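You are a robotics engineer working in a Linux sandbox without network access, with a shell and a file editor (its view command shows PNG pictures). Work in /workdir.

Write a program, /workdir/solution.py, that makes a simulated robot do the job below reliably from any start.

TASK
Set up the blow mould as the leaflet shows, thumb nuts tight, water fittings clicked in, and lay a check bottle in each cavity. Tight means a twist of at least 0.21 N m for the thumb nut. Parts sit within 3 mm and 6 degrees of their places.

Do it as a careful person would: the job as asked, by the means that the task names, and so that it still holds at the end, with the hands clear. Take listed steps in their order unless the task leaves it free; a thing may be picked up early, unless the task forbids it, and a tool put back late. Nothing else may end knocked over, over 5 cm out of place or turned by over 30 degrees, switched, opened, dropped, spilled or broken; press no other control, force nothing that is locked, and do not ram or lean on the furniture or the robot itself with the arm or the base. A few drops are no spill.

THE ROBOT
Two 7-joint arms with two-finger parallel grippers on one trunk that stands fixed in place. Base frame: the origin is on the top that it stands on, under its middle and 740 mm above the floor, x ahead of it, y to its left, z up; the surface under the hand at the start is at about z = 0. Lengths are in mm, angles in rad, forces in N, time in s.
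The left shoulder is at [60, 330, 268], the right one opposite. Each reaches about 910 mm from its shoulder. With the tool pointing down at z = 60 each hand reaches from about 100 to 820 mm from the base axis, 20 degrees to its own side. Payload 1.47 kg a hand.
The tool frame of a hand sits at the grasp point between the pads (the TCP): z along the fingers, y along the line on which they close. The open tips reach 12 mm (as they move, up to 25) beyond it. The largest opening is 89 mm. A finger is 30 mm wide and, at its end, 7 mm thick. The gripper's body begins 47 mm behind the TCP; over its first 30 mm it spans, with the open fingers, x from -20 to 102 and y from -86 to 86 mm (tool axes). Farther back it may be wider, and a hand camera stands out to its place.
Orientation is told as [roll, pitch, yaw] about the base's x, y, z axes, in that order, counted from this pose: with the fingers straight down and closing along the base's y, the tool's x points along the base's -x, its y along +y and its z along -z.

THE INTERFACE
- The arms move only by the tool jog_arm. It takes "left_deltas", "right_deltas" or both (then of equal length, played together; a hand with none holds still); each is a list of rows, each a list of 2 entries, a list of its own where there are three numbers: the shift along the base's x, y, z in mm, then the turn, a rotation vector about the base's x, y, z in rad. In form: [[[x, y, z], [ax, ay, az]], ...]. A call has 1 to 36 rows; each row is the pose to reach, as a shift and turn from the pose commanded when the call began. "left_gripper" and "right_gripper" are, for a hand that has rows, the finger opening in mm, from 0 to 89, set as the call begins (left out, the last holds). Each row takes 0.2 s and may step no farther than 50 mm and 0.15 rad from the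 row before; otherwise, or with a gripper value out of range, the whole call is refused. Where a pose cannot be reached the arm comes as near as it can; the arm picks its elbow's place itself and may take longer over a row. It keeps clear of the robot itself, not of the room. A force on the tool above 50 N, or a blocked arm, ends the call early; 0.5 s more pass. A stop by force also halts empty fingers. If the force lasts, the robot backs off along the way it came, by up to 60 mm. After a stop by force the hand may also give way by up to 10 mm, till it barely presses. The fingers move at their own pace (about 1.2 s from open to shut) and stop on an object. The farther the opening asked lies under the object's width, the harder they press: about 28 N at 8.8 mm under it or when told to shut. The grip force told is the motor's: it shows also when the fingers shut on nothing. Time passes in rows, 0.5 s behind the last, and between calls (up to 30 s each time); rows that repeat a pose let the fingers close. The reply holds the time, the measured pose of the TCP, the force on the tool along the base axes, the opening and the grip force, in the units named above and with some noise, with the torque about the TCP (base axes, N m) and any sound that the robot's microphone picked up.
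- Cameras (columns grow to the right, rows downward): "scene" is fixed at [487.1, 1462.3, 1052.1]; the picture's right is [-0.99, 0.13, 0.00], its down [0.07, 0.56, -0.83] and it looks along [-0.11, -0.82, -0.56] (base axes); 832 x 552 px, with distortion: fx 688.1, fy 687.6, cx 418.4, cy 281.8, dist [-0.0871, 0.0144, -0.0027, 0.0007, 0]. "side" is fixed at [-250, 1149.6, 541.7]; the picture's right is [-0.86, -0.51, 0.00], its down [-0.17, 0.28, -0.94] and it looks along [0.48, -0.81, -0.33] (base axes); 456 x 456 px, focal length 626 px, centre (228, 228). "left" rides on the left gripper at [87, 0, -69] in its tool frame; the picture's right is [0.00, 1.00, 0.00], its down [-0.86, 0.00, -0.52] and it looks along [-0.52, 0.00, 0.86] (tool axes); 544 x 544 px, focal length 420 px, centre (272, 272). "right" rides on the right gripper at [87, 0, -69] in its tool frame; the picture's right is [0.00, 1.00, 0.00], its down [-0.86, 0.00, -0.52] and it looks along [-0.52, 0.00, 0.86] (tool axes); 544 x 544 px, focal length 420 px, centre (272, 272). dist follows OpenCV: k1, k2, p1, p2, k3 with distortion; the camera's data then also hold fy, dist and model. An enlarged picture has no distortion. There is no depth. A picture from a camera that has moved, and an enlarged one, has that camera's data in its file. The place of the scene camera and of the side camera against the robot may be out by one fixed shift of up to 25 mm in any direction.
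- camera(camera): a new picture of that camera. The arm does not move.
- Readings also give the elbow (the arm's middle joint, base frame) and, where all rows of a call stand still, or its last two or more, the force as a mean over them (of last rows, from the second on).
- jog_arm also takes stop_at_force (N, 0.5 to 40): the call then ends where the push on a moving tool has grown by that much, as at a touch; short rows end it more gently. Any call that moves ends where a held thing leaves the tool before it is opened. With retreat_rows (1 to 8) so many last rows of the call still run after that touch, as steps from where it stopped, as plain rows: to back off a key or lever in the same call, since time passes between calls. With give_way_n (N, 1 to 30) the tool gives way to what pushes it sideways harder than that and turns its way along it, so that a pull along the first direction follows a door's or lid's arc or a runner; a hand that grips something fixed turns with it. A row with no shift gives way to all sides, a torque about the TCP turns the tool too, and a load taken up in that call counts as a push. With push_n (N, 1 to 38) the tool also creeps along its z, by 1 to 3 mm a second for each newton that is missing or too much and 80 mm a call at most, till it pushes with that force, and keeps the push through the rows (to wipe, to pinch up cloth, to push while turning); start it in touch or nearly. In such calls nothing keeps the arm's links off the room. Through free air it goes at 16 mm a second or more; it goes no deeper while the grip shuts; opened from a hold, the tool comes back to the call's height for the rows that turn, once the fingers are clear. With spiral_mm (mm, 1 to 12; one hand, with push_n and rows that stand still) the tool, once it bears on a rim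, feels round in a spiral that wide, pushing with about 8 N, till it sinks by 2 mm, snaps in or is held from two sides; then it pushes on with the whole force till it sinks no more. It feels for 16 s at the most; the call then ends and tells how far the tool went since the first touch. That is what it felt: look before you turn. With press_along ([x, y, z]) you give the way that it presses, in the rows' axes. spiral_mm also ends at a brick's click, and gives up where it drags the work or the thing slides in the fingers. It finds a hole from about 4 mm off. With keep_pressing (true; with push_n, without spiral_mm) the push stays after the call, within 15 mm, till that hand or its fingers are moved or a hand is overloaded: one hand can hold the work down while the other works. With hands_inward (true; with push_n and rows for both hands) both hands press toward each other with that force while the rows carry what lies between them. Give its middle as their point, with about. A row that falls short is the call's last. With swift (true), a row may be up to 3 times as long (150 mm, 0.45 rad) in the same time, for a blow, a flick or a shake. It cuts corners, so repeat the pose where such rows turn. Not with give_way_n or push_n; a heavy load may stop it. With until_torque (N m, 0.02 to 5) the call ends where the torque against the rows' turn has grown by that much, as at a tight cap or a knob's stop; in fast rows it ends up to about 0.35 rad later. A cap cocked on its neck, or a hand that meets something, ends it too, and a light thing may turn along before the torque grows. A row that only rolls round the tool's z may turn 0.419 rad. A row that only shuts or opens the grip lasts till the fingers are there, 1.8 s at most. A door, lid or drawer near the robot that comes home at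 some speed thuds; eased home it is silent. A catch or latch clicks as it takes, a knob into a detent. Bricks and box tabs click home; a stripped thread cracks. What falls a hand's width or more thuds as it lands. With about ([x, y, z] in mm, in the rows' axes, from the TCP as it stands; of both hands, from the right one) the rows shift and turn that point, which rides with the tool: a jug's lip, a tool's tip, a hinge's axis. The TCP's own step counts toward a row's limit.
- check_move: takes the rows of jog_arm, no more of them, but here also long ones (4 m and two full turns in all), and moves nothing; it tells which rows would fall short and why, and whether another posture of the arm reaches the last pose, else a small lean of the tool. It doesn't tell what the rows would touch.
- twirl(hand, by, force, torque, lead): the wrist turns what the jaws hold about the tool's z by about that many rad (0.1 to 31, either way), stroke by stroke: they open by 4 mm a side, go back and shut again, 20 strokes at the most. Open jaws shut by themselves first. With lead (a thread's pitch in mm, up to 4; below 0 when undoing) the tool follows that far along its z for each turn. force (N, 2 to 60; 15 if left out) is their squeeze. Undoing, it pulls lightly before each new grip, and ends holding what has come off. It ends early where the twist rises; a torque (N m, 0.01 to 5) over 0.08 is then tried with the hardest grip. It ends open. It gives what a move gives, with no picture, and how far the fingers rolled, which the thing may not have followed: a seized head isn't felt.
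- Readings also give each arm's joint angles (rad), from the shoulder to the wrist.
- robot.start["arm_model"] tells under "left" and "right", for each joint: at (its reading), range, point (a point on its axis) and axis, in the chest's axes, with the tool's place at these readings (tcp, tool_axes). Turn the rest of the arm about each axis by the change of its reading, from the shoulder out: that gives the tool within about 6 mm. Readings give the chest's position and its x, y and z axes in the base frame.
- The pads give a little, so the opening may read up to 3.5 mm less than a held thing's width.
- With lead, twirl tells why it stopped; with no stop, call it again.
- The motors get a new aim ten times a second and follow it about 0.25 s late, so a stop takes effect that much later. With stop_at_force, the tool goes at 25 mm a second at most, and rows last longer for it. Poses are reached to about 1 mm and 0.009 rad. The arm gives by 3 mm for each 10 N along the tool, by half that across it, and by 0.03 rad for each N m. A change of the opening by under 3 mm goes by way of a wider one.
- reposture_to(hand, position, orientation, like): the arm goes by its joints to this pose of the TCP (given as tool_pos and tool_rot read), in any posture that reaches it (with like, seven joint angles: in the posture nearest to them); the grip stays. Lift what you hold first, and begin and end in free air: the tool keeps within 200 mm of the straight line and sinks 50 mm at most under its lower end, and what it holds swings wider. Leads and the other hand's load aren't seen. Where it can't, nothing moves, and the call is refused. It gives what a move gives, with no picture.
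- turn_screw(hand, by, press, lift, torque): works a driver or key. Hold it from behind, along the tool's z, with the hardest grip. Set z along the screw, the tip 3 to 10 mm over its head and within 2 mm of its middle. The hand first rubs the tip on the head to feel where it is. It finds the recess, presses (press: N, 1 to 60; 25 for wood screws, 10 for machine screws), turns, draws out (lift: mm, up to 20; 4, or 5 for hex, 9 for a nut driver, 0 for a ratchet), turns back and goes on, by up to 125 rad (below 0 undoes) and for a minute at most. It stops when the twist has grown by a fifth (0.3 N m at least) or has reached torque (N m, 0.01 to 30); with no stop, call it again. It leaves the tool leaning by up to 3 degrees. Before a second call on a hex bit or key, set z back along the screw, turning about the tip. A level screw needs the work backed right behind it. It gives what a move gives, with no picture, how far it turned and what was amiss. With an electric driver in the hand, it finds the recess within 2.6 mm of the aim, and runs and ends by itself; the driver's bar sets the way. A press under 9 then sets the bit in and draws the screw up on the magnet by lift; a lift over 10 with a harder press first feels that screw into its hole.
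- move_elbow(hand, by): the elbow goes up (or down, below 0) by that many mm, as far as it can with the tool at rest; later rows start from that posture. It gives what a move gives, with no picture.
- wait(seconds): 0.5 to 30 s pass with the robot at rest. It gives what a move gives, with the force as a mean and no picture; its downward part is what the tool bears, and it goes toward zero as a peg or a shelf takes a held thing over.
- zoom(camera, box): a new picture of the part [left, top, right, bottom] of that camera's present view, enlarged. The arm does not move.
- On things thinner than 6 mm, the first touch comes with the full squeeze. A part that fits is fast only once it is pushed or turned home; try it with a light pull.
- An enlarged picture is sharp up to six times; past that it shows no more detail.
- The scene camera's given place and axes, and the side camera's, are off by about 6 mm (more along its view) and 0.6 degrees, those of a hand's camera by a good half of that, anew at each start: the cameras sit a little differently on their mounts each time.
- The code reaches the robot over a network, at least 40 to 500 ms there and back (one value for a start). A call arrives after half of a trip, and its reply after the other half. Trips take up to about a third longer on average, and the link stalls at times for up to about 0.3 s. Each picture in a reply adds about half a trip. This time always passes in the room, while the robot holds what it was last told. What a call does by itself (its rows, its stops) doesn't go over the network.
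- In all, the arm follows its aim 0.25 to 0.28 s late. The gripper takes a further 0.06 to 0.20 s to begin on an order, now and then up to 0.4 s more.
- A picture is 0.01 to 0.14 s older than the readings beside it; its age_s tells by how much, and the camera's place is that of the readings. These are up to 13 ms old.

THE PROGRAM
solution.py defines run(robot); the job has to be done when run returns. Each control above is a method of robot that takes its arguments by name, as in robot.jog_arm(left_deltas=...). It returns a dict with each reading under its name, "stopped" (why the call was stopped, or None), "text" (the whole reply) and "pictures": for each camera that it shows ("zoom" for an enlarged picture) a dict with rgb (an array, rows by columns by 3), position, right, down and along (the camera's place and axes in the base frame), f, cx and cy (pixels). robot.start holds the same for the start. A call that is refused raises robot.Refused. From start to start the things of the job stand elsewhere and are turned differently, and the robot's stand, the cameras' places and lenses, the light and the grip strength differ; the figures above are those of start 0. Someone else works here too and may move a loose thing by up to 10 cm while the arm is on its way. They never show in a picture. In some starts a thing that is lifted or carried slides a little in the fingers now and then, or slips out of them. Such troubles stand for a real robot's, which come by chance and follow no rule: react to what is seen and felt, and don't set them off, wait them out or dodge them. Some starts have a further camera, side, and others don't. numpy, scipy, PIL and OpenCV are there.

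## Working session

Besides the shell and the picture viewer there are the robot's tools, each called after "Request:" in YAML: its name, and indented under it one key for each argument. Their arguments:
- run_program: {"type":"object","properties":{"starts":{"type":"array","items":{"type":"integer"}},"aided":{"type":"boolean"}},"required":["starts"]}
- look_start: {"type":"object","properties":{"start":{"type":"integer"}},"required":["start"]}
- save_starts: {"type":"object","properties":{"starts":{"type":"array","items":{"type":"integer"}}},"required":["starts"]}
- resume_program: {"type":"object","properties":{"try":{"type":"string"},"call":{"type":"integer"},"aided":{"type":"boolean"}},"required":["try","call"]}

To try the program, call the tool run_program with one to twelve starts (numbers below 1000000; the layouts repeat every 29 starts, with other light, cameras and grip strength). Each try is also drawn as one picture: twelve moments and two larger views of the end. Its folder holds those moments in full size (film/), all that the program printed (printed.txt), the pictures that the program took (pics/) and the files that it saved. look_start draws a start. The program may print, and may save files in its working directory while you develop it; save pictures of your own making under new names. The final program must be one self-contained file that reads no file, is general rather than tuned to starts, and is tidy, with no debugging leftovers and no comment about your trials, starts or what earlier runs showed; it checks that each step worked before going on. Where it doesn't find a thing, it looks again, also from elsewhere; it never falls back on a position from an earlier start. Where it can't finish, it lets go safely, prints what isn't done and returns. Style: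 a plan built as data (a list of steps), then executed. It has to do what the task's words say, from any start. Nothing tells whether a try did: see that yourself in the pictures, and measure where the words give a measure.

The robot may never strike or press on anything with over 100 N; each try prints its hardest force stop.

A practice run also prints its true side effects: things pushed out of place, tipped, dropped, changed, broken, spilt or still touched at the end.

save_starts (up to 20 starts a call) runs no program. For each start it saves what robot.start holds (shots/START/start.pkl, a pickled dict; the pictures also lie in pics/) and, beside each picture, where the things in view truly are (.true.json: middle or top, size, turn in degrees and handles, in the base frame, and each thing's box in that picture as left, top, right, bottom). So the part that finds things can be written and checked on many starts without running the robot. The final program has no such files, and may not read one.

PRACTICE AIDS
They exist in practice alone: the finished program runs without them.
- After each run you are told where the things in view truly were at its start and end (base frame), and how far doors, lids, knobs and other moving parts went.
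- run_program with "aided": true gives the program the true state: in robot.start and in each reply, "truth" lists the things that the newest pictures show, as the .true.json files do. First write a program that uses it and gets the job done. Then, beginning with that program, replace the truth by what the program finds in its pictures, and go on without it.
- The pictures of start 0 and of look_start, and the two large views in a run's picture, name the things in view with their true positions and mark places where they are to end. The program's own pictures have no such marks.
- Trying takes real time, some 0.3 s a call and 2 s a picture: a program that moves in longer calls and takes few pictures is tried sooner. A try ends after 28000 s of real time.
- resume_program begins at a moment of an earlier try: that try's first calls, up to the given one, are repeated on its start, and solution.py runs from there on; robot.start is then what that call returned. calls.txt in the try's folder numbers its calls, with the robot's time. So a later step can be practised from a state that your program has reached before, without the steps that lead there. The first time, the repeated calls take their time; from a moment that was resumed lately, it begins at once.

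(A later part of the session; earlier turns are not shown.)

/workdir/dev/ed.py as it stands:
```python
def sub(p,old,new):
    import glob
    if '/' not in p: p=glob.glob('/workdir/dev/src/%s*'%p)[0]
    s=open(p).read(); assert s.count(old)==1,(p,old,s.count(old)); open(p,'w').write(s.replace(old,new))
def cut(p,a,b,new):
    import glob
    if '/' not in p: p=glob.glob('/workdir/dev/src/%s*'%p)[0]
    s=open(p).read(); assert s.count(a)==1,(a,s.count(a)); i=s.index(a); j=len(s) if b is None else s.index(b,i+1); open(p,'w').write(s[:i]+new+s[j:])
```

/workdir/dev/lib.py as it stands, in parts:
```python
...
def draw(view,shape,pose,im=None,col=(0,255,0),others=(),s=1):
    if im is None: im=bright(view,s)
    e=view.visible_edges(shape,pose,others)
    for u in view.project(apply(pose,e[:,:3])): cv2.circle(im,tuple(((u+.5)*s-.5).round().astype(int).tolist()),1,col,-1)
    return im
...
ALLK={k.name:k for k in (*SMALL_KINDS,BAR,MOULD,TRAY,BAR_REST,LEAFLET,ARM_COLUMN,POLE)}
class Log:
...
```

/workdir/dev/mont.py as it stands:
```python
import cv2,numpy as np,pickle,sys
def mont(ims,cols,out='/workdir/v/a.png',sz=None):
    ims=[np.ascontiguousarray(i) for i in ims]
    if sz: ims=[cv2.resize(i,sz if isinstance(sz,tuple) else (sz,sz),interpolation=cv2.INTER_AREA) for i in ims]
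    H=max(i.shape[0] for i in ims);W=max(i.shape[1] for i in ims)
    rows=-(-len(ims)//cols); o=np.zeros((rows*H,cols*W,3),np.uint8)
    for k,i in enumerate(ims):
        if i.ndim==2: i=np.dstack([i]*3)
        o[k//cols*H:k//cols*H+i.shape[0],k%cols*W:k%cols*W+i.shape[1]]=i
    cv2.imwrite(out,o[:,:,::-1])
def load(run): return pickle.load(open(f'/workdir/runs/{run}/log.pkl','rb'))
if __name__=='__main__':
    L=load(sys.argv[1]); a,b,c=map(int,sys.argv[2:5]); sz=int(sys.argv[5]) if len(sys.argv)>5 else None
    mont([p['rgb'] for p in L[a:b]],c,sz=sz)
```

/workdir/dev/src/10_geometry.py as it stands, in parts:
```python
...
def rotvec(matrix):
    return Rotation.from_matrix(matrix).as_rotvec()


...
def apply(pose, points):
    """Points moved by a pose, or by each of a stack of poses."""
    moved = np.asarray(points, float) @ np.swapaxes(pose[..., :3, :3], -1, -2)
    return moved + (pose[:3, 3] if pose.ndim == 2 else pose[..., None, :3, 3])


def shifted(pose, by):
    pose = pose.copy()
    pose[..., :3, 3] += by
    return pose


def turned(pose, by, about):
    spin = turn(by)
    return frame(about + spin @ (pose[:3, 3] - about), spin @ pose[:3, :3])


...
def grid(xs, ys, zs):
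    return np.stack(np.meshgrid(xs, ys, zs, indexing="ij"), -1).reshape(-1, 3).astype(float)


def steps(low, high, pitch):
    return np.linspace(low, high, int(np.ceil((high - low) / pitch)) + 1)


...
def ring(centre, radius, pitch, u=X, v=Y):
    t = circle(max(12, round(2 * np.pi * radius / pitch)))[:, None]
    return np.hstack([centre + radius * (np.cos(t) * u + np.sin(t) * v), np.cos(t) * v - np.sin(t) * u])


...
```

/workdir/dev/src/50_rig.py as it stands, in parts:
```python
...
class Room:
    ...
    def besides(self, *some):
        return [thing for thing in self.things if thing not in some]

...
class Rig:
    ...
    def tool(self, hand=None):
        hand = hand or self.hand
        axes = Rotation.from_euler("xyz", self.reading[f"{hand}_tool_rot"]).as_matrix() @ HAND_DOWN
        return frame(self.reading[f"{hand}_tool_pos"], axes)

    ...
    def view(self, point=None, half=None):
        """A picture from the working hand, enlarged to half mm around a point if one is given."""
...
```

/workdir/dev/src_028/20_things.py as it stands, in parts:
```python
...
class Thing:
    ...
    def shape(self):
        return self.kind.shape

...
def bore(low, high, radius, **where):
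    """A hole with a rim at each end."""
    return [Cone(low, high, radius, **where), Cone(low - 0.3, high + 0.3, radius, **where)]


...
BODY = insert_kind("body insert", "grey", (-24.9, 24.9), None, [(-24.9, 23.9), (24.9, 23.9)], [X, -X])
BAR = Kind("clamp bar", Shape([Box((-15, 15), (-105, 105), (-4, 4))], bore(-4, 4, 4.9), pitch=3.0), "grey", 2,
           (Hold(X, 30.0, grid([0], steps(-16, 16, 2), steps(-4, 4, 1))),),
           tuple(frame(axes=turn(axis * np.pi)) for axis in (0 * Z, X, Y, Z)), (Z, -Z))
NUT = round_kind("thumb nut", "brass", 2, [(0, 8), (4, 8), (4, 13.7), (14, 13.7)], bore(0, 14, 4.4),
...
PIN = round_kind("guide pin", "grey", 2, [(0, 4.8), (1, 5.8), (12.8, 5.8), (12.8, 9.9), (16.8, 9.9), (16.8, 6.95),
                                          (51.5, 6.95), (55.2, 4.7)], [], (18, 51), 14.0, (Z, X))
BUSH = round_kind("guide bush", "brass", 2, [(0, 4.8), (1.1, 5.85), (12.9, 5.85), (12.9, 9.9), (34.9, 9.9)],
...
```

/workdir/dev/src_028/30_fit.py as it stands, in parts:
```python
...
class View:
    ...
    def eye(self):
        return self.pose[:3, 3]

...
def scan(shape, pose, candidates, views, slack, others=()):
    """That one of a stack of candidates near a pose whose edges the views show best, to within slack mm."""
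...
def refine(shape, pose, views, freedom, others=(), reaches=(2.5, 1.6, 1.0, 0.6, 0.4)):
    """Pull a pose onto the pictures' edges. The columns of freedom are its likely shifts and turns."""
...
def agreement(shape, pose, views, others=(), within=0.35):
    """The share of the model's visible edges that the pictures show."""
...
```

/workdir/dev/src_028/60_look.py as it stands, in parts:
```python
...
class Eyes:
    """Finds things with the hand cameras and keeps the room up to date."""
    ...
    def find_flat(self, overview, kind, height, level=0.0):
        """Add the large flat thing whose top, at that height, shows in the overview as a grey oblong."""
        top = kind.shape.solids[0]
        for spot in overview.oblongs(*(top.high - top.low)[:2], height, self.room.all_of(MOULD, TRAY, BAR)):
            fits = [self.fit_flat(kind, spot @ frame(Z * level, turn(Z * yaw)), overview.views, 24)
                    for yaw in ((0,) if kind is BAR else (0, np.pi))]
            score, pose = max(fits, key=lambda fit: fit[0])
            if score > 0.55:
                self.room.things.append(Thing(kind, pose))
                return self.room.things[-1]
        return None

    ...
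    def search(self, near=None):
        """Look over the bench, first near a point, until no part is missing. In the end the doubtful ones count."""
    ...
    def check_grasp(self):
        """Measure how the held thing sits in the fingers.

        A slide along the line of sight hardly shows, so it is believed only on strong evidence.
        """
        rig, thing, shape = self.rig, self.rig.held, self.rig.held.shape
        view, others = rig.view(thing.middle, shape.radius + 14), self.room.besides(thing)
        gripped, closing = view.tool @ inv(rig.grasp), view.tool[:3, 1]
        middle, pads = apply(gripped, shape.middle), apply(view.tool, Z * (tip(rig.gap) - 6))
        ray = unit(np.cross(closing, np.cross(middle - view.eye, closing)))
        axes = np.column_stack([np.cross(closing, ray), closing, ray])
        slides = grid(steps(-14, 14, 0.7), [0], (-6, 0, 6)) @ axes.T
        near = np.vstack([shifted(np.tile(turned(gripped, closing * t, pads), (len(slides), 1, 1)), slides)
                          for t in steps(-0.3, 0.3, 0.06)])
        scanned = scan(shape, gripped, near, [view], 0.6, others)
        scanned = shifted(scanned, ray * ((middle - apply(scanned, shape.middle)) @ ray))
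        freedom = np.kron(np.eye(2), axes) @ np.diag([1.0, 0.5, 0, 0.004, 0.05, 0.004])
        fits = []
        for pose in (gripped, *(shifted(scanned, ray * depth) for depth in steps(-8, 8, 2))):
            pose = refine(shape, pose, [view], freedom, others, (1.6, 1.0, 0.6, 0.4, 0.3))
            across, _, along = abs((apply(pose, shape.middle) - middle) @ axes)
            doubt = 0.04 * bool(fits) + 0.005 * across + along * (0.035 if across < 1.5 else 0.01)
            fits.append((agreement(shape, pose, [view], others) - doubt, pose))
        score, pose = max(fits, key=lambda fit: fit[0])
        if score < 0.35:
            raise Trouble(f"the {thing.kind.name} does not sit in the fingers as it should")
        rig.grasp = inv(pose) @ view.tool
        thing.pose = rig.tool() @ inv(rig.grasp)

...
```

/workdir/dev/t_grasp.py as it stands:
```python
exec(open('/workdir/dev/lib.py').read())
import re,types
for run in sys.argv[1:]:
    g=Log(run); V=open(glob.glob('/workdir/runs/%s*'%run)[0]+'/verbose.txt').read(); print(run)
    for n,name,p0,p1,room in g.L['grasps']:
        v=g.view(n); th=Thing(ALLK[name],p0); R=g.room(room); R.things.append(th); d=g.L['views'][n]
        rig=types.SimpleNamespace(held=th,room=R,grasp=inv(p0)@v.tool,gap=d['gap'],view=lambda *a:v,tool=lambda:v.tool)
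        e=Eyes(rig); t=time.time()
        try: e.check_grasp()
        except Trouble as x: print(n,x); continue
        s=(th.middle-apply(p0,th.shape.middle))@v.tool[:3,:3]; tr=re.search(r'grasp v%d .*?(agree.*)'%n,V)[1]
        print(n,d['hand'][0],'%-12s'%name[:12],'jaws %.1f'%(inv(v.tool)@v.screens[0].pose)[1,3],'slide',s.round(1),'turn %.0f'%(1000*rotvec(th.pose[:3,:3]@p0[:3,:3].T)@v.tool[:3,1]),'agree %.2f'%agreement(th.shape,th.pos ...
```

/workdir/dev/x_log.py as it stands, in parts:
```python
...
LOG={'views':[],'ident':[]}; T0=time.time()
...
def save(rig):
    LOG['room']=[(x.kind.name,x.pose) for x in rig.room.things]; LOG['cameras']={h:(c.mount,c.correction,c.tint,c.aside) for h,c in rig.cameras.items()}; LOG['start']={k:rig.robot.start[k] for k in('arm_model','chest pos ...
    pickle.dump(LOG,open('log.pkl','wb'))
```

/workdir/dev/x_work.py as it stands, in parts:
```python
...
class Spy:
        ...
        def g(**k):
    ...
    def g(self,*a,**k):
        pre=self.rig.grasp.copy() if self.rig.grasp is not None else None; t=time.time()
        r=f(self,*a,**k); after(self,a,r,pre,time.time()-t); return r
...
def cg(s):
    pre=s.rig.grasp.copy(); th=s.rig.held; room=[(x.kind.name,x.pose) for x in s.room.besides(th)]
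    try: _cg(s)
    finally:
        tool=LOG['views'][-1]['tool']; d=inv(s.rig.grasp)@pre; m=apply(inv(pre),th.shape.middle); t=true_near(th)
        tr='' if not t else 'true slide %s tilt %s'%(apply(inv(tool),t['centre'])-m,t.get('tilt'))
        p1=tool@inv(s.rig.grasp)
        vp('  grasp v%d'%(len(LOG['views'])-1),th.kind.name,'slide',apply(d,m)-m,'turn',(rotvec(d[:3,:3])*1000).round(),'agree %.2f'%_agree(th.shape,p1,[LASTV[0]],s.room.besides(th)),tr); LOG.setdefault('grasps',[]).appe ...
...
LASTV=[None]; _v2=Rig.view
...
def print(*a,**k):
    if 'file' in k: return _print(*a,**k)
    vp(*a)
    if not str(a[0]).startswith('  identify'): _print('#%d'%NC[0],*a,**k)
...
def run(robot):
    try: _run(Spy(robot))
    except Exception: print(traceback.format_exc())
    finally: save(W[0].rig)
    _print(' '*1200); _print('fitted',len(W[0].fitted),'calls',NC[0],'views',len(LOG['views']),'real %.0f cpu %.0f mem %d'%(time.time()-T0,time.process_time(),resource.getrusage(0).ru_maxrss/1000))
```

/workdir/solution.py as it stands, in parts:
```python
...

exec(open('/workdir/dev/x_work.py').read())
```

```bash
cd /workdir; python3 - <<'E'
import re
s=open('dev/x_work.py').read()
s=s.replace("tool=LOG['views'][-1]['tool']; d=inv","tool=LASTV[0].tool; d=inv")
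open('dev/x_work.py','w').write(s)
s=open('dev/t_grasp.py').read()
s=s.replace("v=g.view(n); th=Thing(ALLK[name],p0)","v=g.view(n); p0=shifted(p0,-v.tool[:3,1]*v.camera.aside*(int(run[:3])<=28)); th=Thing(ALLK[name],p0)")
open('dev/t_grasp.py','w').write(s)
E
(python3 dev/t_grasp.py 028_start3 028_start5 > /tmp/g1.txt 2>&1 &) ; python3 dev/t_grasp.py 028_start4 028_start14 > /tmp/g2.txt 2>&1; sleep 5; cat /tmp/g1.txt /tmp/g2.txt | cut -c1-170
```

```text
028_start3
49 l base insert  jaws -0.5 slide [-2.3  0.2  0.6] turn 19 agree 0.83 | was agree 0.72 true slide [-1.34  1.41  0.67] tilt 0
54 l base insert  jaws -0.5 slide [-1.6  0.1  1.2] turn 5 agree 0.82 | was agree 0.68 true slide [-1.41  0.31  0.64] tilt 0
59 r neck insert  jaws -0.2 slide [-0.5 -0.  -0.4] turn -9 agree 0.78 | was agree 0.78 true slide [-1.15  0.51 -0.12] tilt 0
64 r neck insert  jaws -0.2 slide [-0.3  0.  -0.3] turn -10 agree 0.77 | was agree 0.76 true slide [-0.54  0.99  0.17] tilt 0
69 l body insert  jaws -0.5 slide [0.1 0.  0.1] turn 6 agree 0.84 | was agree 0.60 true slide [-0.46 -0.08  0.64] tilt 0
73 l body insert  jaws -0.5 slide [-0.4  0.3 -0.4] turn 5 agree 0.70 | was agree 0.69 true slide [0.03 1.09 0.03] tilt 0
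78 l body insert  jaws -0.5 slide [-0.4  0.1 -0.4] turn -1 agree 0.73 | was agree 0.67 true slide [-1.48 -0.41  0.04] tilt 0
83 l clamp bar    jaws -0.5 slide [0.5 0.1 0.5] turn 3 agree 0.75 | was agree 0.45 true slide [-1.87  1.9  -0.11] tilt 0
88 l clamp bar    jaws -0.5 slide [-0.2  0.1  2.8] turn -3 agree 0.86 | was agree 0.46 true slide [-0.28  1.47  2.33] tilt 0
93 r thumb nut    jaws -0.2 slide [-0.6 -0.  -0.6] turn -1 agree 0.80 | was agree 0.77 true slide [-0.54 -0.45  0.1 ] tilt 0
98 r thumb nut    jaws -0.2 slide [-1.1 -0.  -1.1] turn -20 agree 0.92 | was agree 0.91 true slide [-101.6   276.58   33.37] tilt 0
102 l thumb nut    jaws -0.5 slide [-0.7  0.  -0.7] turn 23 agree 0.84 | was agree 0.70 true slide [-135.88    2.17   26.93] tilt 0
107 r blue water f jaws -0.2 slide [-0.4 -0.  -0.4] turn 4 agree 0.83 | was agree 0.83 true slide [-1.31  0.26  0.31] tilt 0
117 r blue water f jaws -0.2 slide [-0.3 -0.  -0.3] turn -24 agree 0.71 | was agree 0.74 true slide [-1.78  0.08  1.46] tilt 1
122 r blue water f jaws -0.2 slide [-0.6 -0.  -0.5] turn -35 agree 0.74 | was agree 0.75 true slide [-1.95  1.1   0.6 ] tilt 1
127 l red water fi jaws -0.5 slide [-0.4  0.2 -0.5] turn 6 agree 0.86 | was agree 0.75 
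129 l red water fi jaws -0.5 slide [-0.1 -0.2 -0.1] turn -26 agree 0.83 | was agree 0.73 
131 l red water fi jaws -0.5 slide [-0. -0. -0.] turn -20 agree 0.83 | was agree 0.73 
136 l red water fi jaws -0.5 slide [-0.3  0.1 -0.4] turn -5 agree 0.84 | was agree 0.72 
145 r guide bush   jaws -0.2 slide [-0.5  0.  -0.6] turn 11 agree 0.83 | was agree 0.79 true slide [-0.57  1.15 -0.22] tilt 90
150 r guide bush   jaws -0.2 slide [-0.4  0.1 -0.4] turn 13 agree 0.78 | was agree 0.77 true slide [-1.47  1.48 -1.02] tilt 0
155 r guide bush   jaws -0.2 slide [-0.3  0.  -0.2] turn -6 agree 0.81 | was agree 0.79 true slide [ 0.46  1.14 -0.82] tilt 0
160 r guide pin    jaws -0.2 slide [-0.8 -0.1 -0.8] turn -19 agree 0.71 | was agree 0.75 true slide [-2.53  0.21 -0.44] tilt 0
165 r guide pin    jaws -0.2 slide [-0.4  0.2 -0.4] turn -5 agree 0.75 | was agree 0.00 true slide [-0.2  -0.61  0.39] tilt 0
169 r guide pin    jaws -0.2 slide [-1.   0.1 -1. ] turn 1 agree 0.67 | was agree 0.70 true slide [-2.23  0.19 -0.08] tilt 0
174 r check bottle jaws -0.2 slide [-0.  0. -0.] turn 0 agree 0.76 | was agree 0.72 true slide [-0.24  0.    0.12] tilt 90
177 r check bottle jaws -0.2 slide [-1.3  0.1 -1.2] turn -11 agree 0.74 | was agree 0.69 true slide [-1.72  0.43 -0.78] tilt 90
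028_start5
51 r base insert  jaws -0.0 slide [ 0.6 -0.3  0.5] turn 10 agree 0.84 | was agree 0.79 true slide [-0.17  0.45  0.04] tilt 0
56 r base insert  jaws -0.0 slide [ 1.  -0.3  0.9] turn 21 agree 0.82 | was agree 0.82 true slide [ 3.09 -0.77 -0.19] tilt 0
61 l neck insert  jaws 0.5 slide [ 0.3 -0.1  0.3] turn 11 agree 0.79 | was agree 0.66 true slide [ 2.09 -0.75 -0.13] tilt 0
66 l neck insert  jaws 0.5 slide [ 2.7 -0.1 -0.1] turn 9 agree 0.75 | was agree 0.65 true slide [ 1.68 -1.53  0.52] tilt 0
71 r body insert  jaws -0.0 slide [ 1.1 -0.2  1. ] turn -3 agree 0.68 | was agree 0.69 true slide [ 2.94 -0.21 -0.02] tilt 0
76 l body insert  jaws 0.5 slide [ 2.1 -0.  -0.8] turn 7 agree 0.84 | was agree 0.58 true slide [ 2.44 -0.19  0.52] tilt 0
81 l clamp bar    jaws 0.5 slide [ 0.3 -0.   0.2] turn 8 agree 0.81 | was agree 0.42 true slide [ 2.46 -1.06  0.49] tilt 0
86 l clamp bar    jaws 0.5 slide [ 1.2 -0.1  1.1] turn -1 agree 0.88 | was agree 0.46 true slide [0.65 0.29 2.16] tilt 0
91 l thumb nut    jaws 0.5 slide [0.7 0.  0.6] turn 0 agree 0.83 | was agree 0.72 true slide [-30.6  380.63  75.11] tilt 0
96 r thumb nut    jaws -0.0 slide [ 0.6 -0.2  0.5] turn -9 agree 0.85 | was agree 0.86 true slide [ 1.   -0.78  0.06] tilt 0
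100 r thumb nut    jaws -0.0 slide [ 0.5 -0.2  0.4] turn 15 agree 0.83 | was agree 0.83 true slide [-0.57 -0.54  0.39] tilt 0
105 r blue water f jaws -0.0 slide [ 0.9 -0.1  0.9] turn 3 agree 0.81 | was agree 0.81 true slide [1.12 0.52 0.82] tilt 1
110 r red water fi jaws -0.0 slide [ 0.4 -0.3  0.4] turn -7 agree 0.85 | was agree 0.85 
115 r guide bush   jaws -0.0 slide [ 1.  -0.3  1. ] turn 9 agree 0.76 | was agree 0.75 true slide [ 2.    0.98 -0.12] tilt 0
120 r guide bush   jaws -0.0 slide [ 1.1 -0.2  1.2] turn -4 agree 0.79 | was agree 0.79 true slide [ 1.41  0.61 -0.67] tilt 1
125 r guide pin    jaws -0.0 slide [ 4.6 -0.4 10.2] turn -104 agree 0.62 | was agree 0.61 true slide [ 1.25  0.75 15.88] tilt 1
127 r guide pin    jaws -0.0 slide [-0.5 -0.2 -0.5] turn -34 agree 0.73 | was agree 0.73 true slide [-3.51  1.23  3.72] tilt 2
132 r guide pin    jaws -0.0 slide [ 0.8 -0.2  0.7] turn 14 agree 0.76 | was agree 0.76 true slide [ 2.91 -0.17  0.41] tilt 1
137 r check bottle jaws -0.0 slide [0.2 0.  0.1] turn 12 agree 0.64 | was agree 0.64 true slide [ 3.36 -0.32 -0.44] tilt 90
140 r check bottle jaws -0.0 slide [ 0.5 -0.   0.4] turn 6 agree 0.70 | was agree 0.70 true slide [ 2.57 -0.39 -0.52] tilt 91
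028_start4
55 l base insert  jaws -0.6 slide [-2.7  0.1  0.2] turn 19 agree 0.82 | was agree 0.63 true slide [-1.3   0.96 -0.3 ] tilt 0
60 l base insert  jaws -0.6 slide [-1.7  0.1  1.1] turn 17 agree 0.85 | was agree 0.65 true slide [-2.67  0.3  -0.12] tilt 1
65 l neck insert  jaws -0.6 slide [-2.   0.1  0.8] turn 20 agree 0.78 | was agree 0.57 true slide [ 0.06  1.14 -0.19] tilt 0
70 l neck insert  jaws -0.6 slide [-2.3  0.1  0.6] turn 4 agree 0.80 | was agree 0.61 true slide [-3.82  0.   -0.11] tilt 0
84 r body insert  jaws 0.5 slide [-2.9 -0.1  2.8] turn -76 agree 0.89 | was agree 0.72 true slide [-3.53 -2.5   2.45] tilt 4
88 r body insert  jaws 0.5 slide [-2.9 -0.1  0.1] turn -5 agree 0.87 | was agree 0.57 true slide [-3.89  0.06 -0.12] tilt 0
93 l body insert  jaws -0.6 slide [-0.2  0.1 -0.2] turn -0 agree 0.86 | was agree 0.48 true slide [-2.08  0.53  0.62] tilt 0
98 l clamp bar    jaws -0.6 slide [-0.1  0.1 -0.1] turn -1 agree 0.78 | was agree 0.38 true slide [-3.05  1.87 -0.  ] tilt 0
103 l clamp bar    jaws -0.6 slide [-0.1  0.1 -0.1] turn -5 agree 0.86 | was agree 0.41 true slide [ 0.35 -0.34 -0.35] tilt 0
108 l thumb nut    jaws -0.6 slide [-0.4  0.1 -0.4] turn 5 agree 0.84 | was agree 0.64 true slide [ 66.66 344.43  70.33] tilt 32
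113 l thumb nut    jaws -0.6 slide [-3.7  0.   2.1] turn 49 agree 0.78 | was agree 0.78 true slide [-2.49  1.38  0.41] tilt 45
117 l thumb nut    jaws -0.6 slide [-0.8  0.1 -0.7] turn 24 agree 0.71 | was agree 0.65 true slide [-2.68  2.07 -0.45] tilt 0
122 r blue water f jaws 0.5 slide [ 0.6 -0.1  0.6] turn -14 agree 0.79 | was agree 0.78 true slide [-0.29 -2.28  1.99] tilt 0
127 r blue water f jaws 0.5 slide [-0.3 -0.1 -0.3] turn 0 agree 0.83 | was agree 0.77 true slide [ 0.13  0.4  -0.77] tilt 0
132 r red water fi jaws 0.5 slide [-2.6  0.1  0.3] turn 37 agree 0.77 | was agree 0.71 
137 r guide bush   jaws 0.5 slide [-3.1 -0.  -0.1] turn 2 agree 0.88 | was agree 0.69 true slide [-3.29 -0.09 -0.57] tilt 0
146 l guide bush   jaws -0.6 slide [-0.8  0.2 -0.8] turn 13 agree 0.77 | was agree 0.56 true slide [-2.72 -0.49  0.2 ] tilt 90
151 r guide bush   jaws 0.5 slide [-0.  -0.1 -0. ] turn -5 agree 0.81 | was agree 0.63 true slide [ 0.33 -2.08 -0.3 ] tilt 0
156 r guide pin    jaws 0.5 slide [-0.1 -0.2 -0.1] turn -8 agree 0.76 | was agree 0.72 true slide [ 0.6  -0.7   0.28] tilt 0
161 r guide pin    jaws 0.5 slide [-0.2 -0.1 -0.2] turn -3 agree 0.55 | was agree 0.48 true slide [-3.96 -1.87  0.19] tilt 4
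163 r guide pin    jaws 0.5 slide [-3.1  0.  -2.9] turn -1 agree 0.64 | was agree 0.62 true slide [-3.9  -1.62 -0.04] tilt 6
168 r check bottle jaws 0.5 slide [-0.1  0.  -0.1] turn -47 agree 0.61 | was agree 0.52 true slide [-3.72  0.23 -0.21] tilt 90
171 r check bottle jaws 0.5 slide [-3.  0. -0.] turn -55 agree 0.68 | was agree 0.58 true slide [-3.62 -0.42 -2.57] tilt 90
028_start14
53 r base insert  jaws 0.0 slide [-2.6 -0.   0.4] turn 9 agree 0.83 | was agree 0.82 true slide [ 0.    0.06 -0.65] tilt 0
58 l base insert  jaws -0.8 slide [-2.3  0.   0.5] turn 10 agree 0.86 | was agree 0.63 true slide [-1.99 -0.03  0.01] tilt 0
63 l neck insert  jaws -0.8 slide [-1.2  0.1 -1. ] turn -12 agree 0.74 | was agree 0.62 true slide [-2.24 -0.33 -0.57] tilt 0
68 l neck insert  jaws -0.8 slide [0.1 0.  0.1] turn 5 agree 0.79 | was agree 0.58 true slide [ 0.03 -0.11 -0.67] tilt 0
81 l body insert  jaws -0.8 slide [-0.6  0.1 -0.5] turn 4 agree 0.90 | was agree 0.45 true slide [-1.54  0.53  0.28] tilt 0
86 r body insert  jaws 0.0 slide [-3.3 -0.  -0.3] turn -7 agree 0.85 | was agree 0.84 true slide [-3.43  0.01 -0.7 ] tilt 0
91 r clamp bar    jaws 0.0 slide [-0.7 -0.  -0.6] turn 2 agree 0.83 | was agree 0.82 true slide [-1.   -1.26 -0.56] tilt 0
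100 r clamp bar    jaws 0.0 slide [ 0.2 -0.1  0.2] turn -5 agree 0.82 | was agree 0.83 true slide [-1.24  0.92  0.98] tilt 0
131 l thumb nut    jaws -0.8 slide [-1.   0.  -0.9] turn 9 agree 0.84 | was agree 0.56 true slide [ 79.11 504.74  74.83] tilt 0
136 r thumb nut    jaws 0.0 slide [-0.3 -0.  -0.3] turn 7 agree 0.85 | was agree 0.84 true slide [-0.13  0.65  0.16] tilt 0
141 l blue water f jaws -0.8 slide [-0.8  0.1 -0.7] turn 5 agree 0.78 | was agree 0.65 true slide [-0.68  0.06 -0.06] tilt 0
146 r red water fi jaws 0.0 slide [-0.7 -0.2 -0.7] turn 24 agree 0.82 | was agree 0.81 
148 r red water fi jaws 0.0 slide [ 0. -0.  0.] turn 4 agree 0.82 | was agree 0.81 
150 r red water fi jaws 0.0 slide [-0.3 -0.  -0.2] turn -33 agree 0.83 | was agree 0.82 
155 r guide bush   jaws 0.0 slide [-0.7 -0.1 -0.6] turn -0 agree 0.77 | was agree 0.78 true slide [-1.33 -1.03 -0.22] tilt 0
160 r guide bush   jaws 0.0 slide [-1.  -0.  -0.9] turn -14 agree 0.83 | was agree 0.83 true slide [-1.58  0.52 -0.67] tilt 0
165 r guide pin    jaws 0.0 slide [-6.6  0.   1.9] turn -86 agree 0.74 | was agree 0.74 true slide [-1.16 -1.13  0.54] tilt 0
167 r guide pin    jaws 0.0 slide [ 0. -0.  0.] turn -25 agree 0.71 | was agree 0.71 true slide [ 5.08 -0.79 -2.38] tilt 0
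169 r guide pin    jaws 0.0 slide [0. 0. 0.] turn -14 agree 0.71 | was agree 0.70 true slide [ 5.26 -1.   -2.53] tilt 0
174 r guide pin    jaws 0.0 slide [-2.7  0.1  0.1] turn 10 agree 0.79 | was agree 0.79 true slide [-3.12  0.89 -0.16] tilt 0
179 r check bottle jaws 0.0 slide [-0.1 -0.  -0.1] turn 6 agree 0.53 | was agree 0.53 true slide [-2.82 -0.42 -0.78] tilt 90
182 r check bottle jaws 0.0 slide [-1.6 -0.1 -1.5] turn 1 agree 0.75 | was agree 0.74 true slide [-3.1   0.32 -0.25] tilt 90
```

```bash
cd /workdir; cat dev/t_v.py; cat > dev/t_g2.py <<'E'
exec(open('/workdir/dev/lib.py').read())
import types
ims=[]
for a in sys.argv[1:]:
    run,ns=a.split(':'); g=Log(run)
    for n,name,p0,p1,room in g.L['grasps']:
        if n not in map(int,ns.split(',')): continue
        v=g.view(n); p0=shifted(p0,-v.tool[:3,1]*v.camera.aside*(int(run[:3])<=28)); th=Thing(ALLK[name],p0); R=g.room(room); R.things.append(th); d=g.L['views'][n]
        rig=types.SimpleNamespace(held=th,room=R,grasp=inv(p0)@v.tool,gap=d['gap'],view=lambda *a:v,tool=lambda:v.tool)
        try: Eyes(rig).check_grasp()
        except Trouble as x: print(x)
        im=draw(v,th.shape,p0,col=(255,0,0),others=R.besides(th)); im=draw(v,th.shape,th.pose,im,others=R.besides(th)); ims.append(im)
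from PIL import Image
while len(ims)%3: ims.append(0*ims[0])
Image.fromarray(np.vstack([np.hstack([cv2.resize(i,(544,544)) for i in ims[k:k+3]]) for k in range(0,len(ims),3)])).save('/workdir/v/a.png')
E
python3 dev/t_g2.py 028_start14:165,167 028_start4:161,163,98 028_start5:125
```

```text
exec(open('/workdir/dev/lib.py').read())
ims=[]
for a in sys.argv[1:]:
    run,ks=a.split(':'); g=Log(run); recs={r[0]:r for r in g.L.get('sights',[])+g.L.get('grasps',[])}
    for k in ks.split(','):
        raw=k.endswith('r'); k=int(k.rstrip('r')); v=g.view(k)
        if k in recs and not raw:
            _,n,p0,p1,room=recs[k]; room=g.room(room).things
            im=draw(v,ALLK[n].shape,p0,col=(255,0,0),others=room); ims.append(draw(v,ALLK[n].shape,p1,im,others=room))
        else: ims.append(bright(v))
mont(ims,3,sz=544)
```

View /workdir/v/a.png

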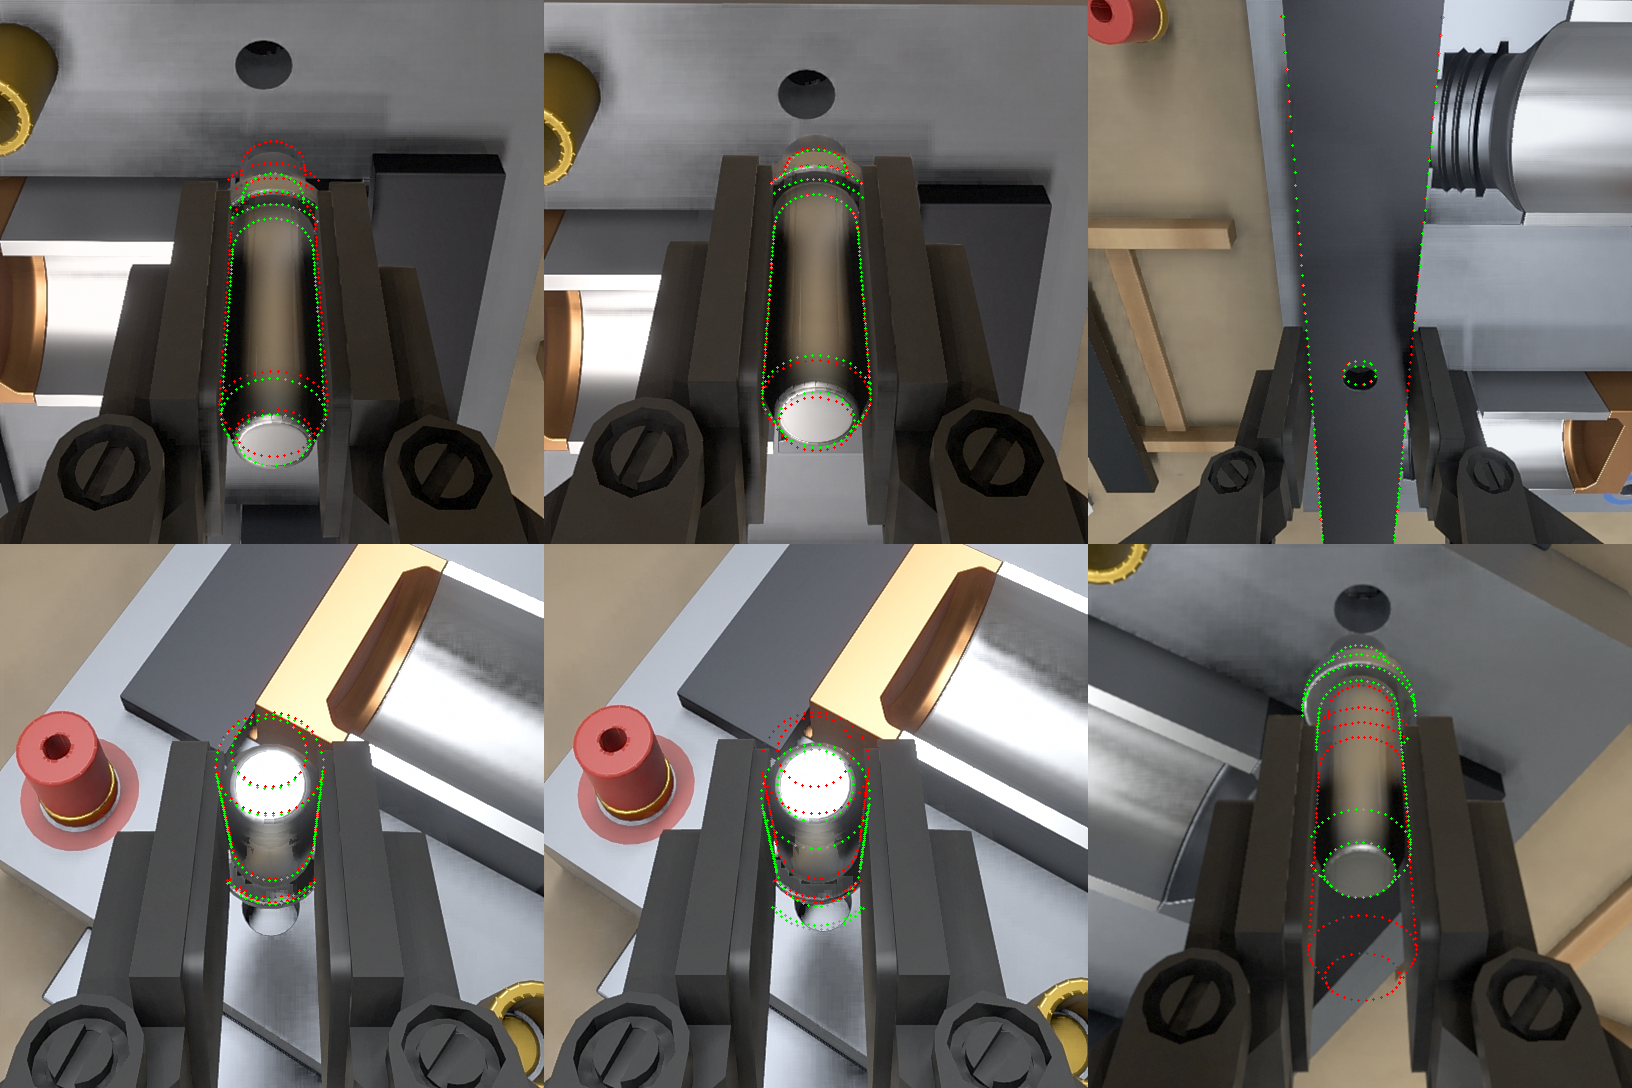

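```bash
cd /workdir; cat dev/src/10_geometry.py
```

```text
"""Set up the blow mould as its leaflet shows. Lengths in mm, angles in rad, forces in N.

The hand cameras are calibrated on the mould. Every thing is then found by fitting the edges of
its model to pictures, and the same models keep the hands clear of the room. PLAN, at the end,
lists the steps.
"""
import contextlib
import functools
import itertools
from collections import namedtuple
from dataclasses import dataclass

import cv2
import numpy as np
from numpy.lib.stride_tricks import sliding_window_view
from numpy.linalg import inv, norm
from scipy.optimize import least_squares
from scipy.spatial.transform import Rotation

X, Y, Z = np.eye(3)
HANDS = ("left", "right")


class Trouble(Exception):
    """Something did not go as it should."""


# ---------------------------------------------------------------- poses

def turn(rotvec):
    return Rotation.from_rotvec(rotvec).as_matrix()


def rotvec(matrix):
    return Rotation.from_matrix(matrix).as_rotvec()


def frame(origin=(0, 0, 0), axes=np.eye(3)):
    pose = np.eye(4)
    pose[:3, :3], pose[:3, 3] = axes, origin
    return pose


def apply(pose, points):
    """Points moved by a pose, or by each of a stack of poses."""
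    moved = np.asarray(points, float) @ np.swapaxes(pose[..., :3, :3], -1, -2)
    return moved + (pose[:3, 3] if pose.ndim == 2 else pose[..., None, :3, 3])


def shifted(pose, by):
    pose = pose.copy()
    pose[..., :3, 3] += by
    return pose


def turned(pose, by, about):
    spin = turn(by)
    return frame(about + spin @ (pose[:3, 3] - about), spin @ pose[:3, :3])


def between(a, b, share=0.5):
    spin = rotvec(b[:3, :3] @ a[:3, :3].T)
    return shifted(turned(a, share * spin, a[:3, 3]), share * (b - a)[:3, 3])


def unit(v):
    v = np.asarray(v, float)
    return v / np.maximum(norm(v, axis=-1, keepdims=True), 1e-9)


def angle(a, b):
    return float(np.arccos(np.clip(unit(a) @ unit(b), -1, 1)))


def swing(a, b):
    """The shortest rotation vector that takes direction a to direction b."""
    axis = np.cross(a, b)
    if norm(axis) < 1e-9:
        axis = np.cross(a, X if abs(a[0]) < 0.9 else Y)
    return unit(axis) * angle(a, b)


def yaw_of(pose):
    return float(np.arctan2(pose[1, 0], pose[0, 0]))


def grid(xs, ys, zs):
    return np.stack(np.meshgrid(xs, ys, zs, indexing="ij"), -1).reshape(-1, 3).astype(float)


def steps(low, high, pitch):
    return np.linspace(low, high, int(np.ceil((high - low) / pitch)) + 1)


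def sphere(count):
    """Evenly spread directions."""
    k = np.arange(count)
    z, t = 1 - (2 * k + 1) / count, k * np.pi * (3 - np.sqrt(5))
    return np.column_stack([np.sqrt(1 - z ** 2) * np.cos(t), np.sqrt(1 - z ** 2) * np.sin(t), z])


def circle(count):
    return (np.arange(count) + 0.5) * 2 * np.pi / count


# ---------------------------------------------------------------- shapes

def line(a, b, pitch):
    """Points along a straight edge, each followed by its direction."""
    a, b = np.asarray(a, float), np.asarray(b, float)
    count = max(1, round(norm(b - a) / pitch))
    points = a + np.outer((np.arange(count) + 0.5) / count, b - a)
    return np.hstack([points, np.tile(unit(b - a), (count, 1))])


def ring(centre, radius, pitch, u=X, v=Y):
    t = circle(max(12, round(2 * np.pi * radius / pitch)))[:, None]
    return np.hstack([centre + radius * (np.cos(t) * u + np.sin(t) * v), np.cos(t) * v - np.sin(t) * u])


class Box:
    def __init__(self, xs, ys, zs):
        self.low, self.high = np.sort([xs, ys, zs]).T.astype(float)
        self.corners = grid(xs, ys, zs)

    def distance(self, points):
        over = np.maximum(self.low - points, points - self.high)
        a, b, c = over[..., 0], over[..., 1], over[..., 2]
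        outside = np.sqrt(np.maximum(a, 0) ** 2 + np.maximum(b, 0) ** 2 + np.maximum(c, 0) ** 2)
        return outside + np.minimum(np.maximum(np.maximum(a, b), c), 0)

    def edges(self, pitch):
        return [line(a, b, pitch) for a, b in itertools.combinations(self.corners, 2) if (a != b).sum() == 1]

    def limbs(self, eye, pitch):
        return []

    def skin(self, pitch):
        points = grid(*(steps(a, b, pitch) for a, b in zip(self.low, self.high)))
        return points[self.distance(points) > -1e-6]


class Cone:
    """A cylinder or truncated cone from height h0 (radius r0) to h1 (radius r1) along an axis."""

    def __init__(self, h0, h1, r0, r1=None, at=(0, 0, 0), axis=Z):
        self.h0, self.h1, self.r0, self.r1 = h0, h1, r0, r0 if r1 is None else r1
        self.at, self.axis, self.u, self.v = np.asarray(at, float), axis, np.roll(axis, 1), np.roll(axis, 2)
        self.ends = [(self.at + self.h0 * axis, self.r0), (self.at + self.h1 * axis, self.r1)]
        self.corners = np.vstack(self.edges(2.5))[:, :3]

    def distance(self, points):
        d = points - self.at
        h = d @ self.axis
        radial = np.hypot(d @ self.u, d @ self.v) - np.interp(h, (self.h0, self.h1), (self.r0, self.r1))
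        axial = np.maximum(self.h0 - h, h - self.h1)
        return np.hypot(np.maximum(radial, 0), np.maximum(axial, 0)) + np.minimum(np.maximum(radial, axial), 0)

    def edges(self, pitch):
        return [ring(centre, radius, pitch, self.u, self.v) for centre, radius in self.ends]

    def limbs(self, eye, pitch):
        """The two lines along which the mantle turns away from the eye."""
        d = eye - self.at
        radius = self.r0 + (self.r1 - self.r0) * (d @ self.axis - self.h0) / (self.h1 - self.h0)
        off_axis = np.hypot(d @ self.u, d @ self.v)
        if abs(radius) >= off_axis:
            return []
        middle, half = np.arctan2(d @ self.v, d @ self.u), np.arccos(radius / off_axis)
        ways = [np.cos(t) * self.u + np.sin(t) * self.v for t in (middle - half, middle + half)]
        return [line(*(centre + r * way for centre, r in self.ends), pitch) for way in ways]

    def skin(self, pitch):
        heights = steps(self.h0, self.h1, pitch)
        radii = np.interp(heights, (self.h0, self.h1), (self.r0, self.r1))
        return np.vstack([ring(self.at + h * self.axis, r, pitch, self.u, self.v)[:, :3]
                          for h, r in zip(heights, radii)])


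def lathe(profile, **where):
    """Cones through the (height, radius) points of a profile."""
    return [Cone(h0, h1, r0, r1, **where) for (h0, r0), (h1, r1) in zip(profile, profile[1:]) if h1 > h0]


class Shape:
    """Solids less hollows, with the edges that a camera can see of them."""

    def __init__(self, solids, hollows=(), marks=(), pitch=2.0, clear=False):
        self.solids, self.hollows, self.pitch, self.clear = solids, hollows, pitch, clear
        self.corners = np.vstack([s.corners for s in solids])
        self.low, self.high = self.corners.min(0), self.corners.max(0)
        self.middle = (self.low + self.high) / 2
        self.radius = norm(self.corners - self.middle, axis=1).max()
        edges = np.vstack([e for piece in (*solids, *hollows) for e in piece.edges(pitch)])
        edges = edges[np.unique(edges[:, :3].round(2), axis=0, return_index=True)[1]]
        self.creases = np.vstack([edges[self.is_crease(edges)], *marks])
        self.skin = np.vstack([s.skin(max(3.0, 1.5 * pitch)) for s in solids])
        self.skin = self.skin[self.distance(self.skin) < 0.05]

    def bulk_distance(self, points):
        return np.minimum.reduce([s.distance(points) for s in self.solids])

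    def distance(self, points):
        d = self.bulk_distance(points)
        for hollow in self.hollows:
            d = np.maximum(d, -hollow.distance(points))
        return d

    def is_crease(self, edges):
        u = unit(np.cross(edges[:, 3:], (0.31, 0.53, 0.79)))[:, None]
        v, t = np.cross(edges[:, None, 3:], u), circle(48)[:, None]
        filled = (self.distance(edges[:, None, :3] + 0.15 * (np.cos(t) * u + np.sin(t) * v)) < 0).mean(1)
        return (abs(filled - 0.5) > 0.08) & (abs(filled - 0.5) < 0.45)

    def hides(self, points, eye):
        """Which points the shape hides from the eye, all in its own frame."""
        ways = unit(eye - points)
        nearest = ((self.middle - points) * ways).sum(1)
        near = norm(points + nearest[:, None] * ways - self.middle, axis=1) < self.radius + 0.1
        hidden = np.zeros(len(points), bool)
        along = np.maximum(0.4, nearest - self.radius)
        end = np.minimum(nearest + self.radius, norm(eye - points, axis=1))
        active = np.flatnonzero(near & (along < end))
        while len(active):
            d = self.distance(points[active] + along[active, None] * ways[active])
            hidden[active] = d < -0.02
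            along[active] += np.maximum(d, np.minimum(0.6 * along[active], 2.5))
            active = active[~hidden[active] & (along[active] < end[active])]
        return hidden

    def outline(self, eye):
        """The edge points, with their directions, that an eye in the shape's frame sees."""
        edges = np.vstack([self.creases, *(e for s in self.solids for e in s.limbs(eye, self.pitch))])
        if self.clear:
            edges = edges[~self.hides(edges[:, :3], 2 * edges[:, :3] - eye)]
        return edges[~self.hides(edges[:, :3], eye)]
```

```bash
cd /workdir; cat dev/ed.py; python3 - <<'E'
exec(open('/workdir/dev/ed.py').read())
cut('60',"        slides = grid(steps(-14, 14, 0.7)","        score, pose = max(fits",'''        slides, guesses = grid(steps(-14, 14, 0.7), [0], (-7, 0, 7)) @ axes.T, [gripped]
        for turns in ([0], steps(-0.3, 0.3, 0.06)):
            near = [shifted(np.tile(turned(gripped, closing * t, pads), (len(slides), 1, 1)), slides) for t in turns]
            scanned = scan(shape, gripped, np.vstack(near), [view], 0.6, others)
            depth = (apply(scanned, shape.middle) - middle) @ ray
            guesses += [shifted(scanned, ray * (along - depth)) for along in steps(-12, 12, 2)]
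        freedom = np.kron(np.eye(2), axes) @ np.diag([1.0, 0.5, 0, 0.004, 0.05, 0.004])
        fits = []
        for pose in guesses:
            pose = refine(shape, pose, [view], freedom, others, (1.6, 1.0, 0.6, 0.4, 0.3))
            across, _, along = abs((apply(pose, shape.middle) - middle) @ axes)
            doubt = 0.04 * bool(fits) + 0.005 * across + along * (0.035 if across < 1.5 else 0.01)
            doubt += 0.5 * norm(rotvec(pose[:3, :3] @ gripped[:3, :3].T))
            fits.append((agreement(shape, pose, [view], others) - doubt, pose))
''')
sub('20',"bore(-4, 4, 4.9), pitch=3.0), \"grey\", 2,\n           (Hold","bore(-4, 4, 4.9),\n                              [ring(Z * z, 4.9, 0.6) for z in (-4, 4)], pitch=3.0), \"grey\", 2,\n           (Hold")
sub('20',"[], (18, 51), 14.0, (Z, X))","[], (18, 51), 14.0, (Z, X),\n                 marks=[ring(Z * 55.2, 4.7, 0.5)])")
E
sed -n '/def check_grasp/,/def mould_error/p' dev/src/60_look.py
python3 - <<'E'
s=open('/workdir/dev/t_grasp.py').read()
s=s.replace("print(n,d['hand'][0]","m=re.search(r'true slide \\[(.*?)\\]',tr); ts=np.array(m[1].split(),float) if m else None; e=None if ts is None or norm(ts)>40 else (s-ts)[[0,2]]\n        if e is not None: E.append(norm(e))\n        if e is not None and norm(e)>2: print(n,d['hand'][0]").replace("for run in sys.argv[1:]:","E=[]\nfor run in sys.argv[1:]:").replace("'| was',tr[:60])","'| was',tr[:60],'%.1fs'%(time.time()-t))")
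s+="print(len(E),np.mean(E),np.percentile(E,[50,80,90,100]))\n"
open('/workdir/dev/t_grasp.py','w').write(s)
E
(python3 dev/t_grasp.py 028_start3 028_start5 > /tmp/g1.txt 2>&1 &) ; python3 dev/t_grasp.py 028_start4 028_start14 > /tmp/g2.txt 2>&1; sleep 25; cat /tmp/g1.txt /tmp/g2.txt | cut -c1-170
```

```text
def sub(p,old,new):
    import glob
    if '/' not in p: p=glob.glob('/workdir/dev/src/%s*'%p)[0]
    s=open(p).read(); assert s.count(old)==1,(p,old,s.count(old)); open(p,'w').write(s.replace(old,new))
def cut(p,a,b,new):
    import glob
    if '/' not in p: p=glob.glob('/workdir/dev/src/%s*'%p)[0]
    s=open(p).read(); assert s.count(a)==1,(a,s.count(a)); i=s.index(a); j=len(s) if b is None else s.index(b,i+1); open(p,'w').write(s[:i]+new+s[j:])
    def check_grasp(self):
        """Measure how the held thing sits in the fingers.

        A slide along the line of sight hardly shows, so it is believed only on strong evidence.
        """
        rig, thing, shape = self.rig, self.rig.held, self.rig.held.shape
        view, others = rig.view(thing.middle, shape.radius + 14), self.room.besides(thing)
        gripped, closing = view.tool @ inv(rig.grasp), view.tool[:3, 1]
        middle, pads = apply(gripped, shape.middle), apply(view.tool, Z * (tip(rig.gap) - 6))
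        ray = unit(np.cross(closing, np.cross(middle - view.eye, closing)))
        axes = np.column_stack([np.cross(closing, ray), closing, ray])
        slides, guesses = grid(steps(-14, 14, 0.7), [0], (-7, 0, 7)) @ axes.T, [gripped]
        for turns in ([0], steps(-0.3, 0.3, 0.06)):
            near = [shifted(np.tile(turned(gripped, closing * t, pads), (len(slides), 1, 1)), slides) for t in turns]
            scanned = scan(shape, gripped, np.vstack(near), [view], 0.6, others)
            depth = (apply(scanned, shape.middle) - middle) @ ray
            guesses += [shifted(scanned, ray * (along - depth)) for along in steps(-12, 12, 2)]
        freedom = np.kron(np.eye(2), axes) @ np.diag([1.0, 0.5, 0, 0.004, 0.05, 0.004])
        fits = []
        for pose in guesses:
            pose = refine(shape, pose, [view], freedom, others, (1.6, 1.0, 0.6, 0.4, 0.3))
            across, _, along = abs((apply(pose, shape.middle) - middle) @ axes)
            doubt = 0.04 * bool(fits) + 0.005 * across + along * (0.035 if across < 1.5 else 0.01)
            doubt += 0.5 * norm(rotvec(pose[:3, :3] @ gripped[:3, :3].T))
            fits.append((agreement(shape, pose, [view], others) - doubt, pose))
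        score, pose = max(fits, key=lambda fit: fit[0])
        if score < 0.35:
            raise Trouble(f"the {thing.kind.name} does not sit in the fingers as it should")
        rig.grasp = inv(pose) @ view.tool
        thing.pose = rig.tool() @ inv(rig.grasp)

    def mould_error(self, point):
028_start3
117 r blue water f jaws -0.2 slide [-0.4 -0.3 -0.4] turn -4 agree 0.76 | was agree 0.74 true slide [-1.78  0.08  1.46] tilt 1 2.0s
028_start5
56 r base insert  jaws -0.0 slide [ 1.  -0.3  0.9] turn 21 agree 0.82 | was agree 0.82 true slide [ 3.09 -0.77 -0.19] tilt 0 1.8s
71 r body insert  jaws -0.0 slide [ 1.1 -0.2  1. ] turn -3 agree 0.68 | was agree 0.69 true slide [ 2.94 -0.21 -0.02] tilt 0 1.9s
125 r guide pin    jaws -0.0 slide [ 2.6 -0.3 13.9] turn -12 agree 0.74 | was agree 0.61 true slide [ 1.25  0.75 15.88] tilt 1 2.1s
127 r guide pin    jaws -0.0 slide [-0.5 -0.2 -0.5] turn -35 agree 0.72 | was agree 0.73 true slide [-3.51  1.23  3.72] tilt 2 1.8s
132 r guide pin    jaws -0.0 slide [ 0.8 -0.3  0.7] turn 13 agree 0.74 | was agree 0.76 true slide [ 2.91 -0.17  0.41] tilt 1 1.9s
137 r check bottle jaws -0.0 slide [0.2 0.  0.1] turn 12 agree 0.64 | was agree 0.64 true slide [ 3.36 -0.32 -0.44] tilt 90 1.8s
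140 r check bottle jaws -0.0 slide [ 0.5 -0.   0.4] turn 6 agree 0.70 | was agree 0.70 true slide [ 2.57 -0.39 -0.52] tilt 91 1.8s
39 1.373651522791125 [1.17 1.98 2.32 5.12]
028_start4
65 l neck insert  jaws -0.6 slide [-2.   0.1  0.8] turn 20 agree 0.78 | was agree 0.57 true slide [ 0.06  1.14 -0.19] tilt 0 2.1s
93 l body insert  jaws -0.6 slide [-0.2  0.1 -0.2] turn -0 agree 0.86 | was agree 0.48 true slide [-2.08  0.53  0.62] tilt 0 2.0s
146 l guide bush   jaws -0.6 slide [-0.8  0.2 -0.8] turn 13 agree 0.77 | was agree 0.56 true slide [-2.72 -0.49  0.2 ] tilt 90 1.9s
161 r guide pin    jaws 0.5 slide [-3.3 -0.3 -3.1] turn -16 agree 0.72 | was agree 0.48 true slide [-3.96 -1.87  0.19] tilt 4 1.7s
028_start14
53 r base insert  jaws 0.0 slide [-2.6 -0.   0.4] turn 9 agree 0.83 | was agree 0.82 true slide [ 0.    0.06 -0.65] tilt 0 1.9s
167 r guide pin    jaws 0.0 slide [ 1.1 -0.   1.2] turn 43 agree 0.79 | was agree 0.71 true slide [ 5.08 -0.79 -2.38] tilt 0 2.3s
169 r guide pin    jaws 0.0 slide [-0.  0. -0.] turn -14 agree 0.73 | was agree 0.70 true slide [ 5.26 -1.   -2.53] tilt 0 2.2s
174 r guide pin    jaws 0.0 slide [-1.3  0.  -1.3] turn -23 agree 0.80 | was agree 0.79 true slide [-3.12  0.89 -0.16] tilt 0 1.9s
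39 1.4982069307109016 [1.26 1.96 2.4  5.85]
```

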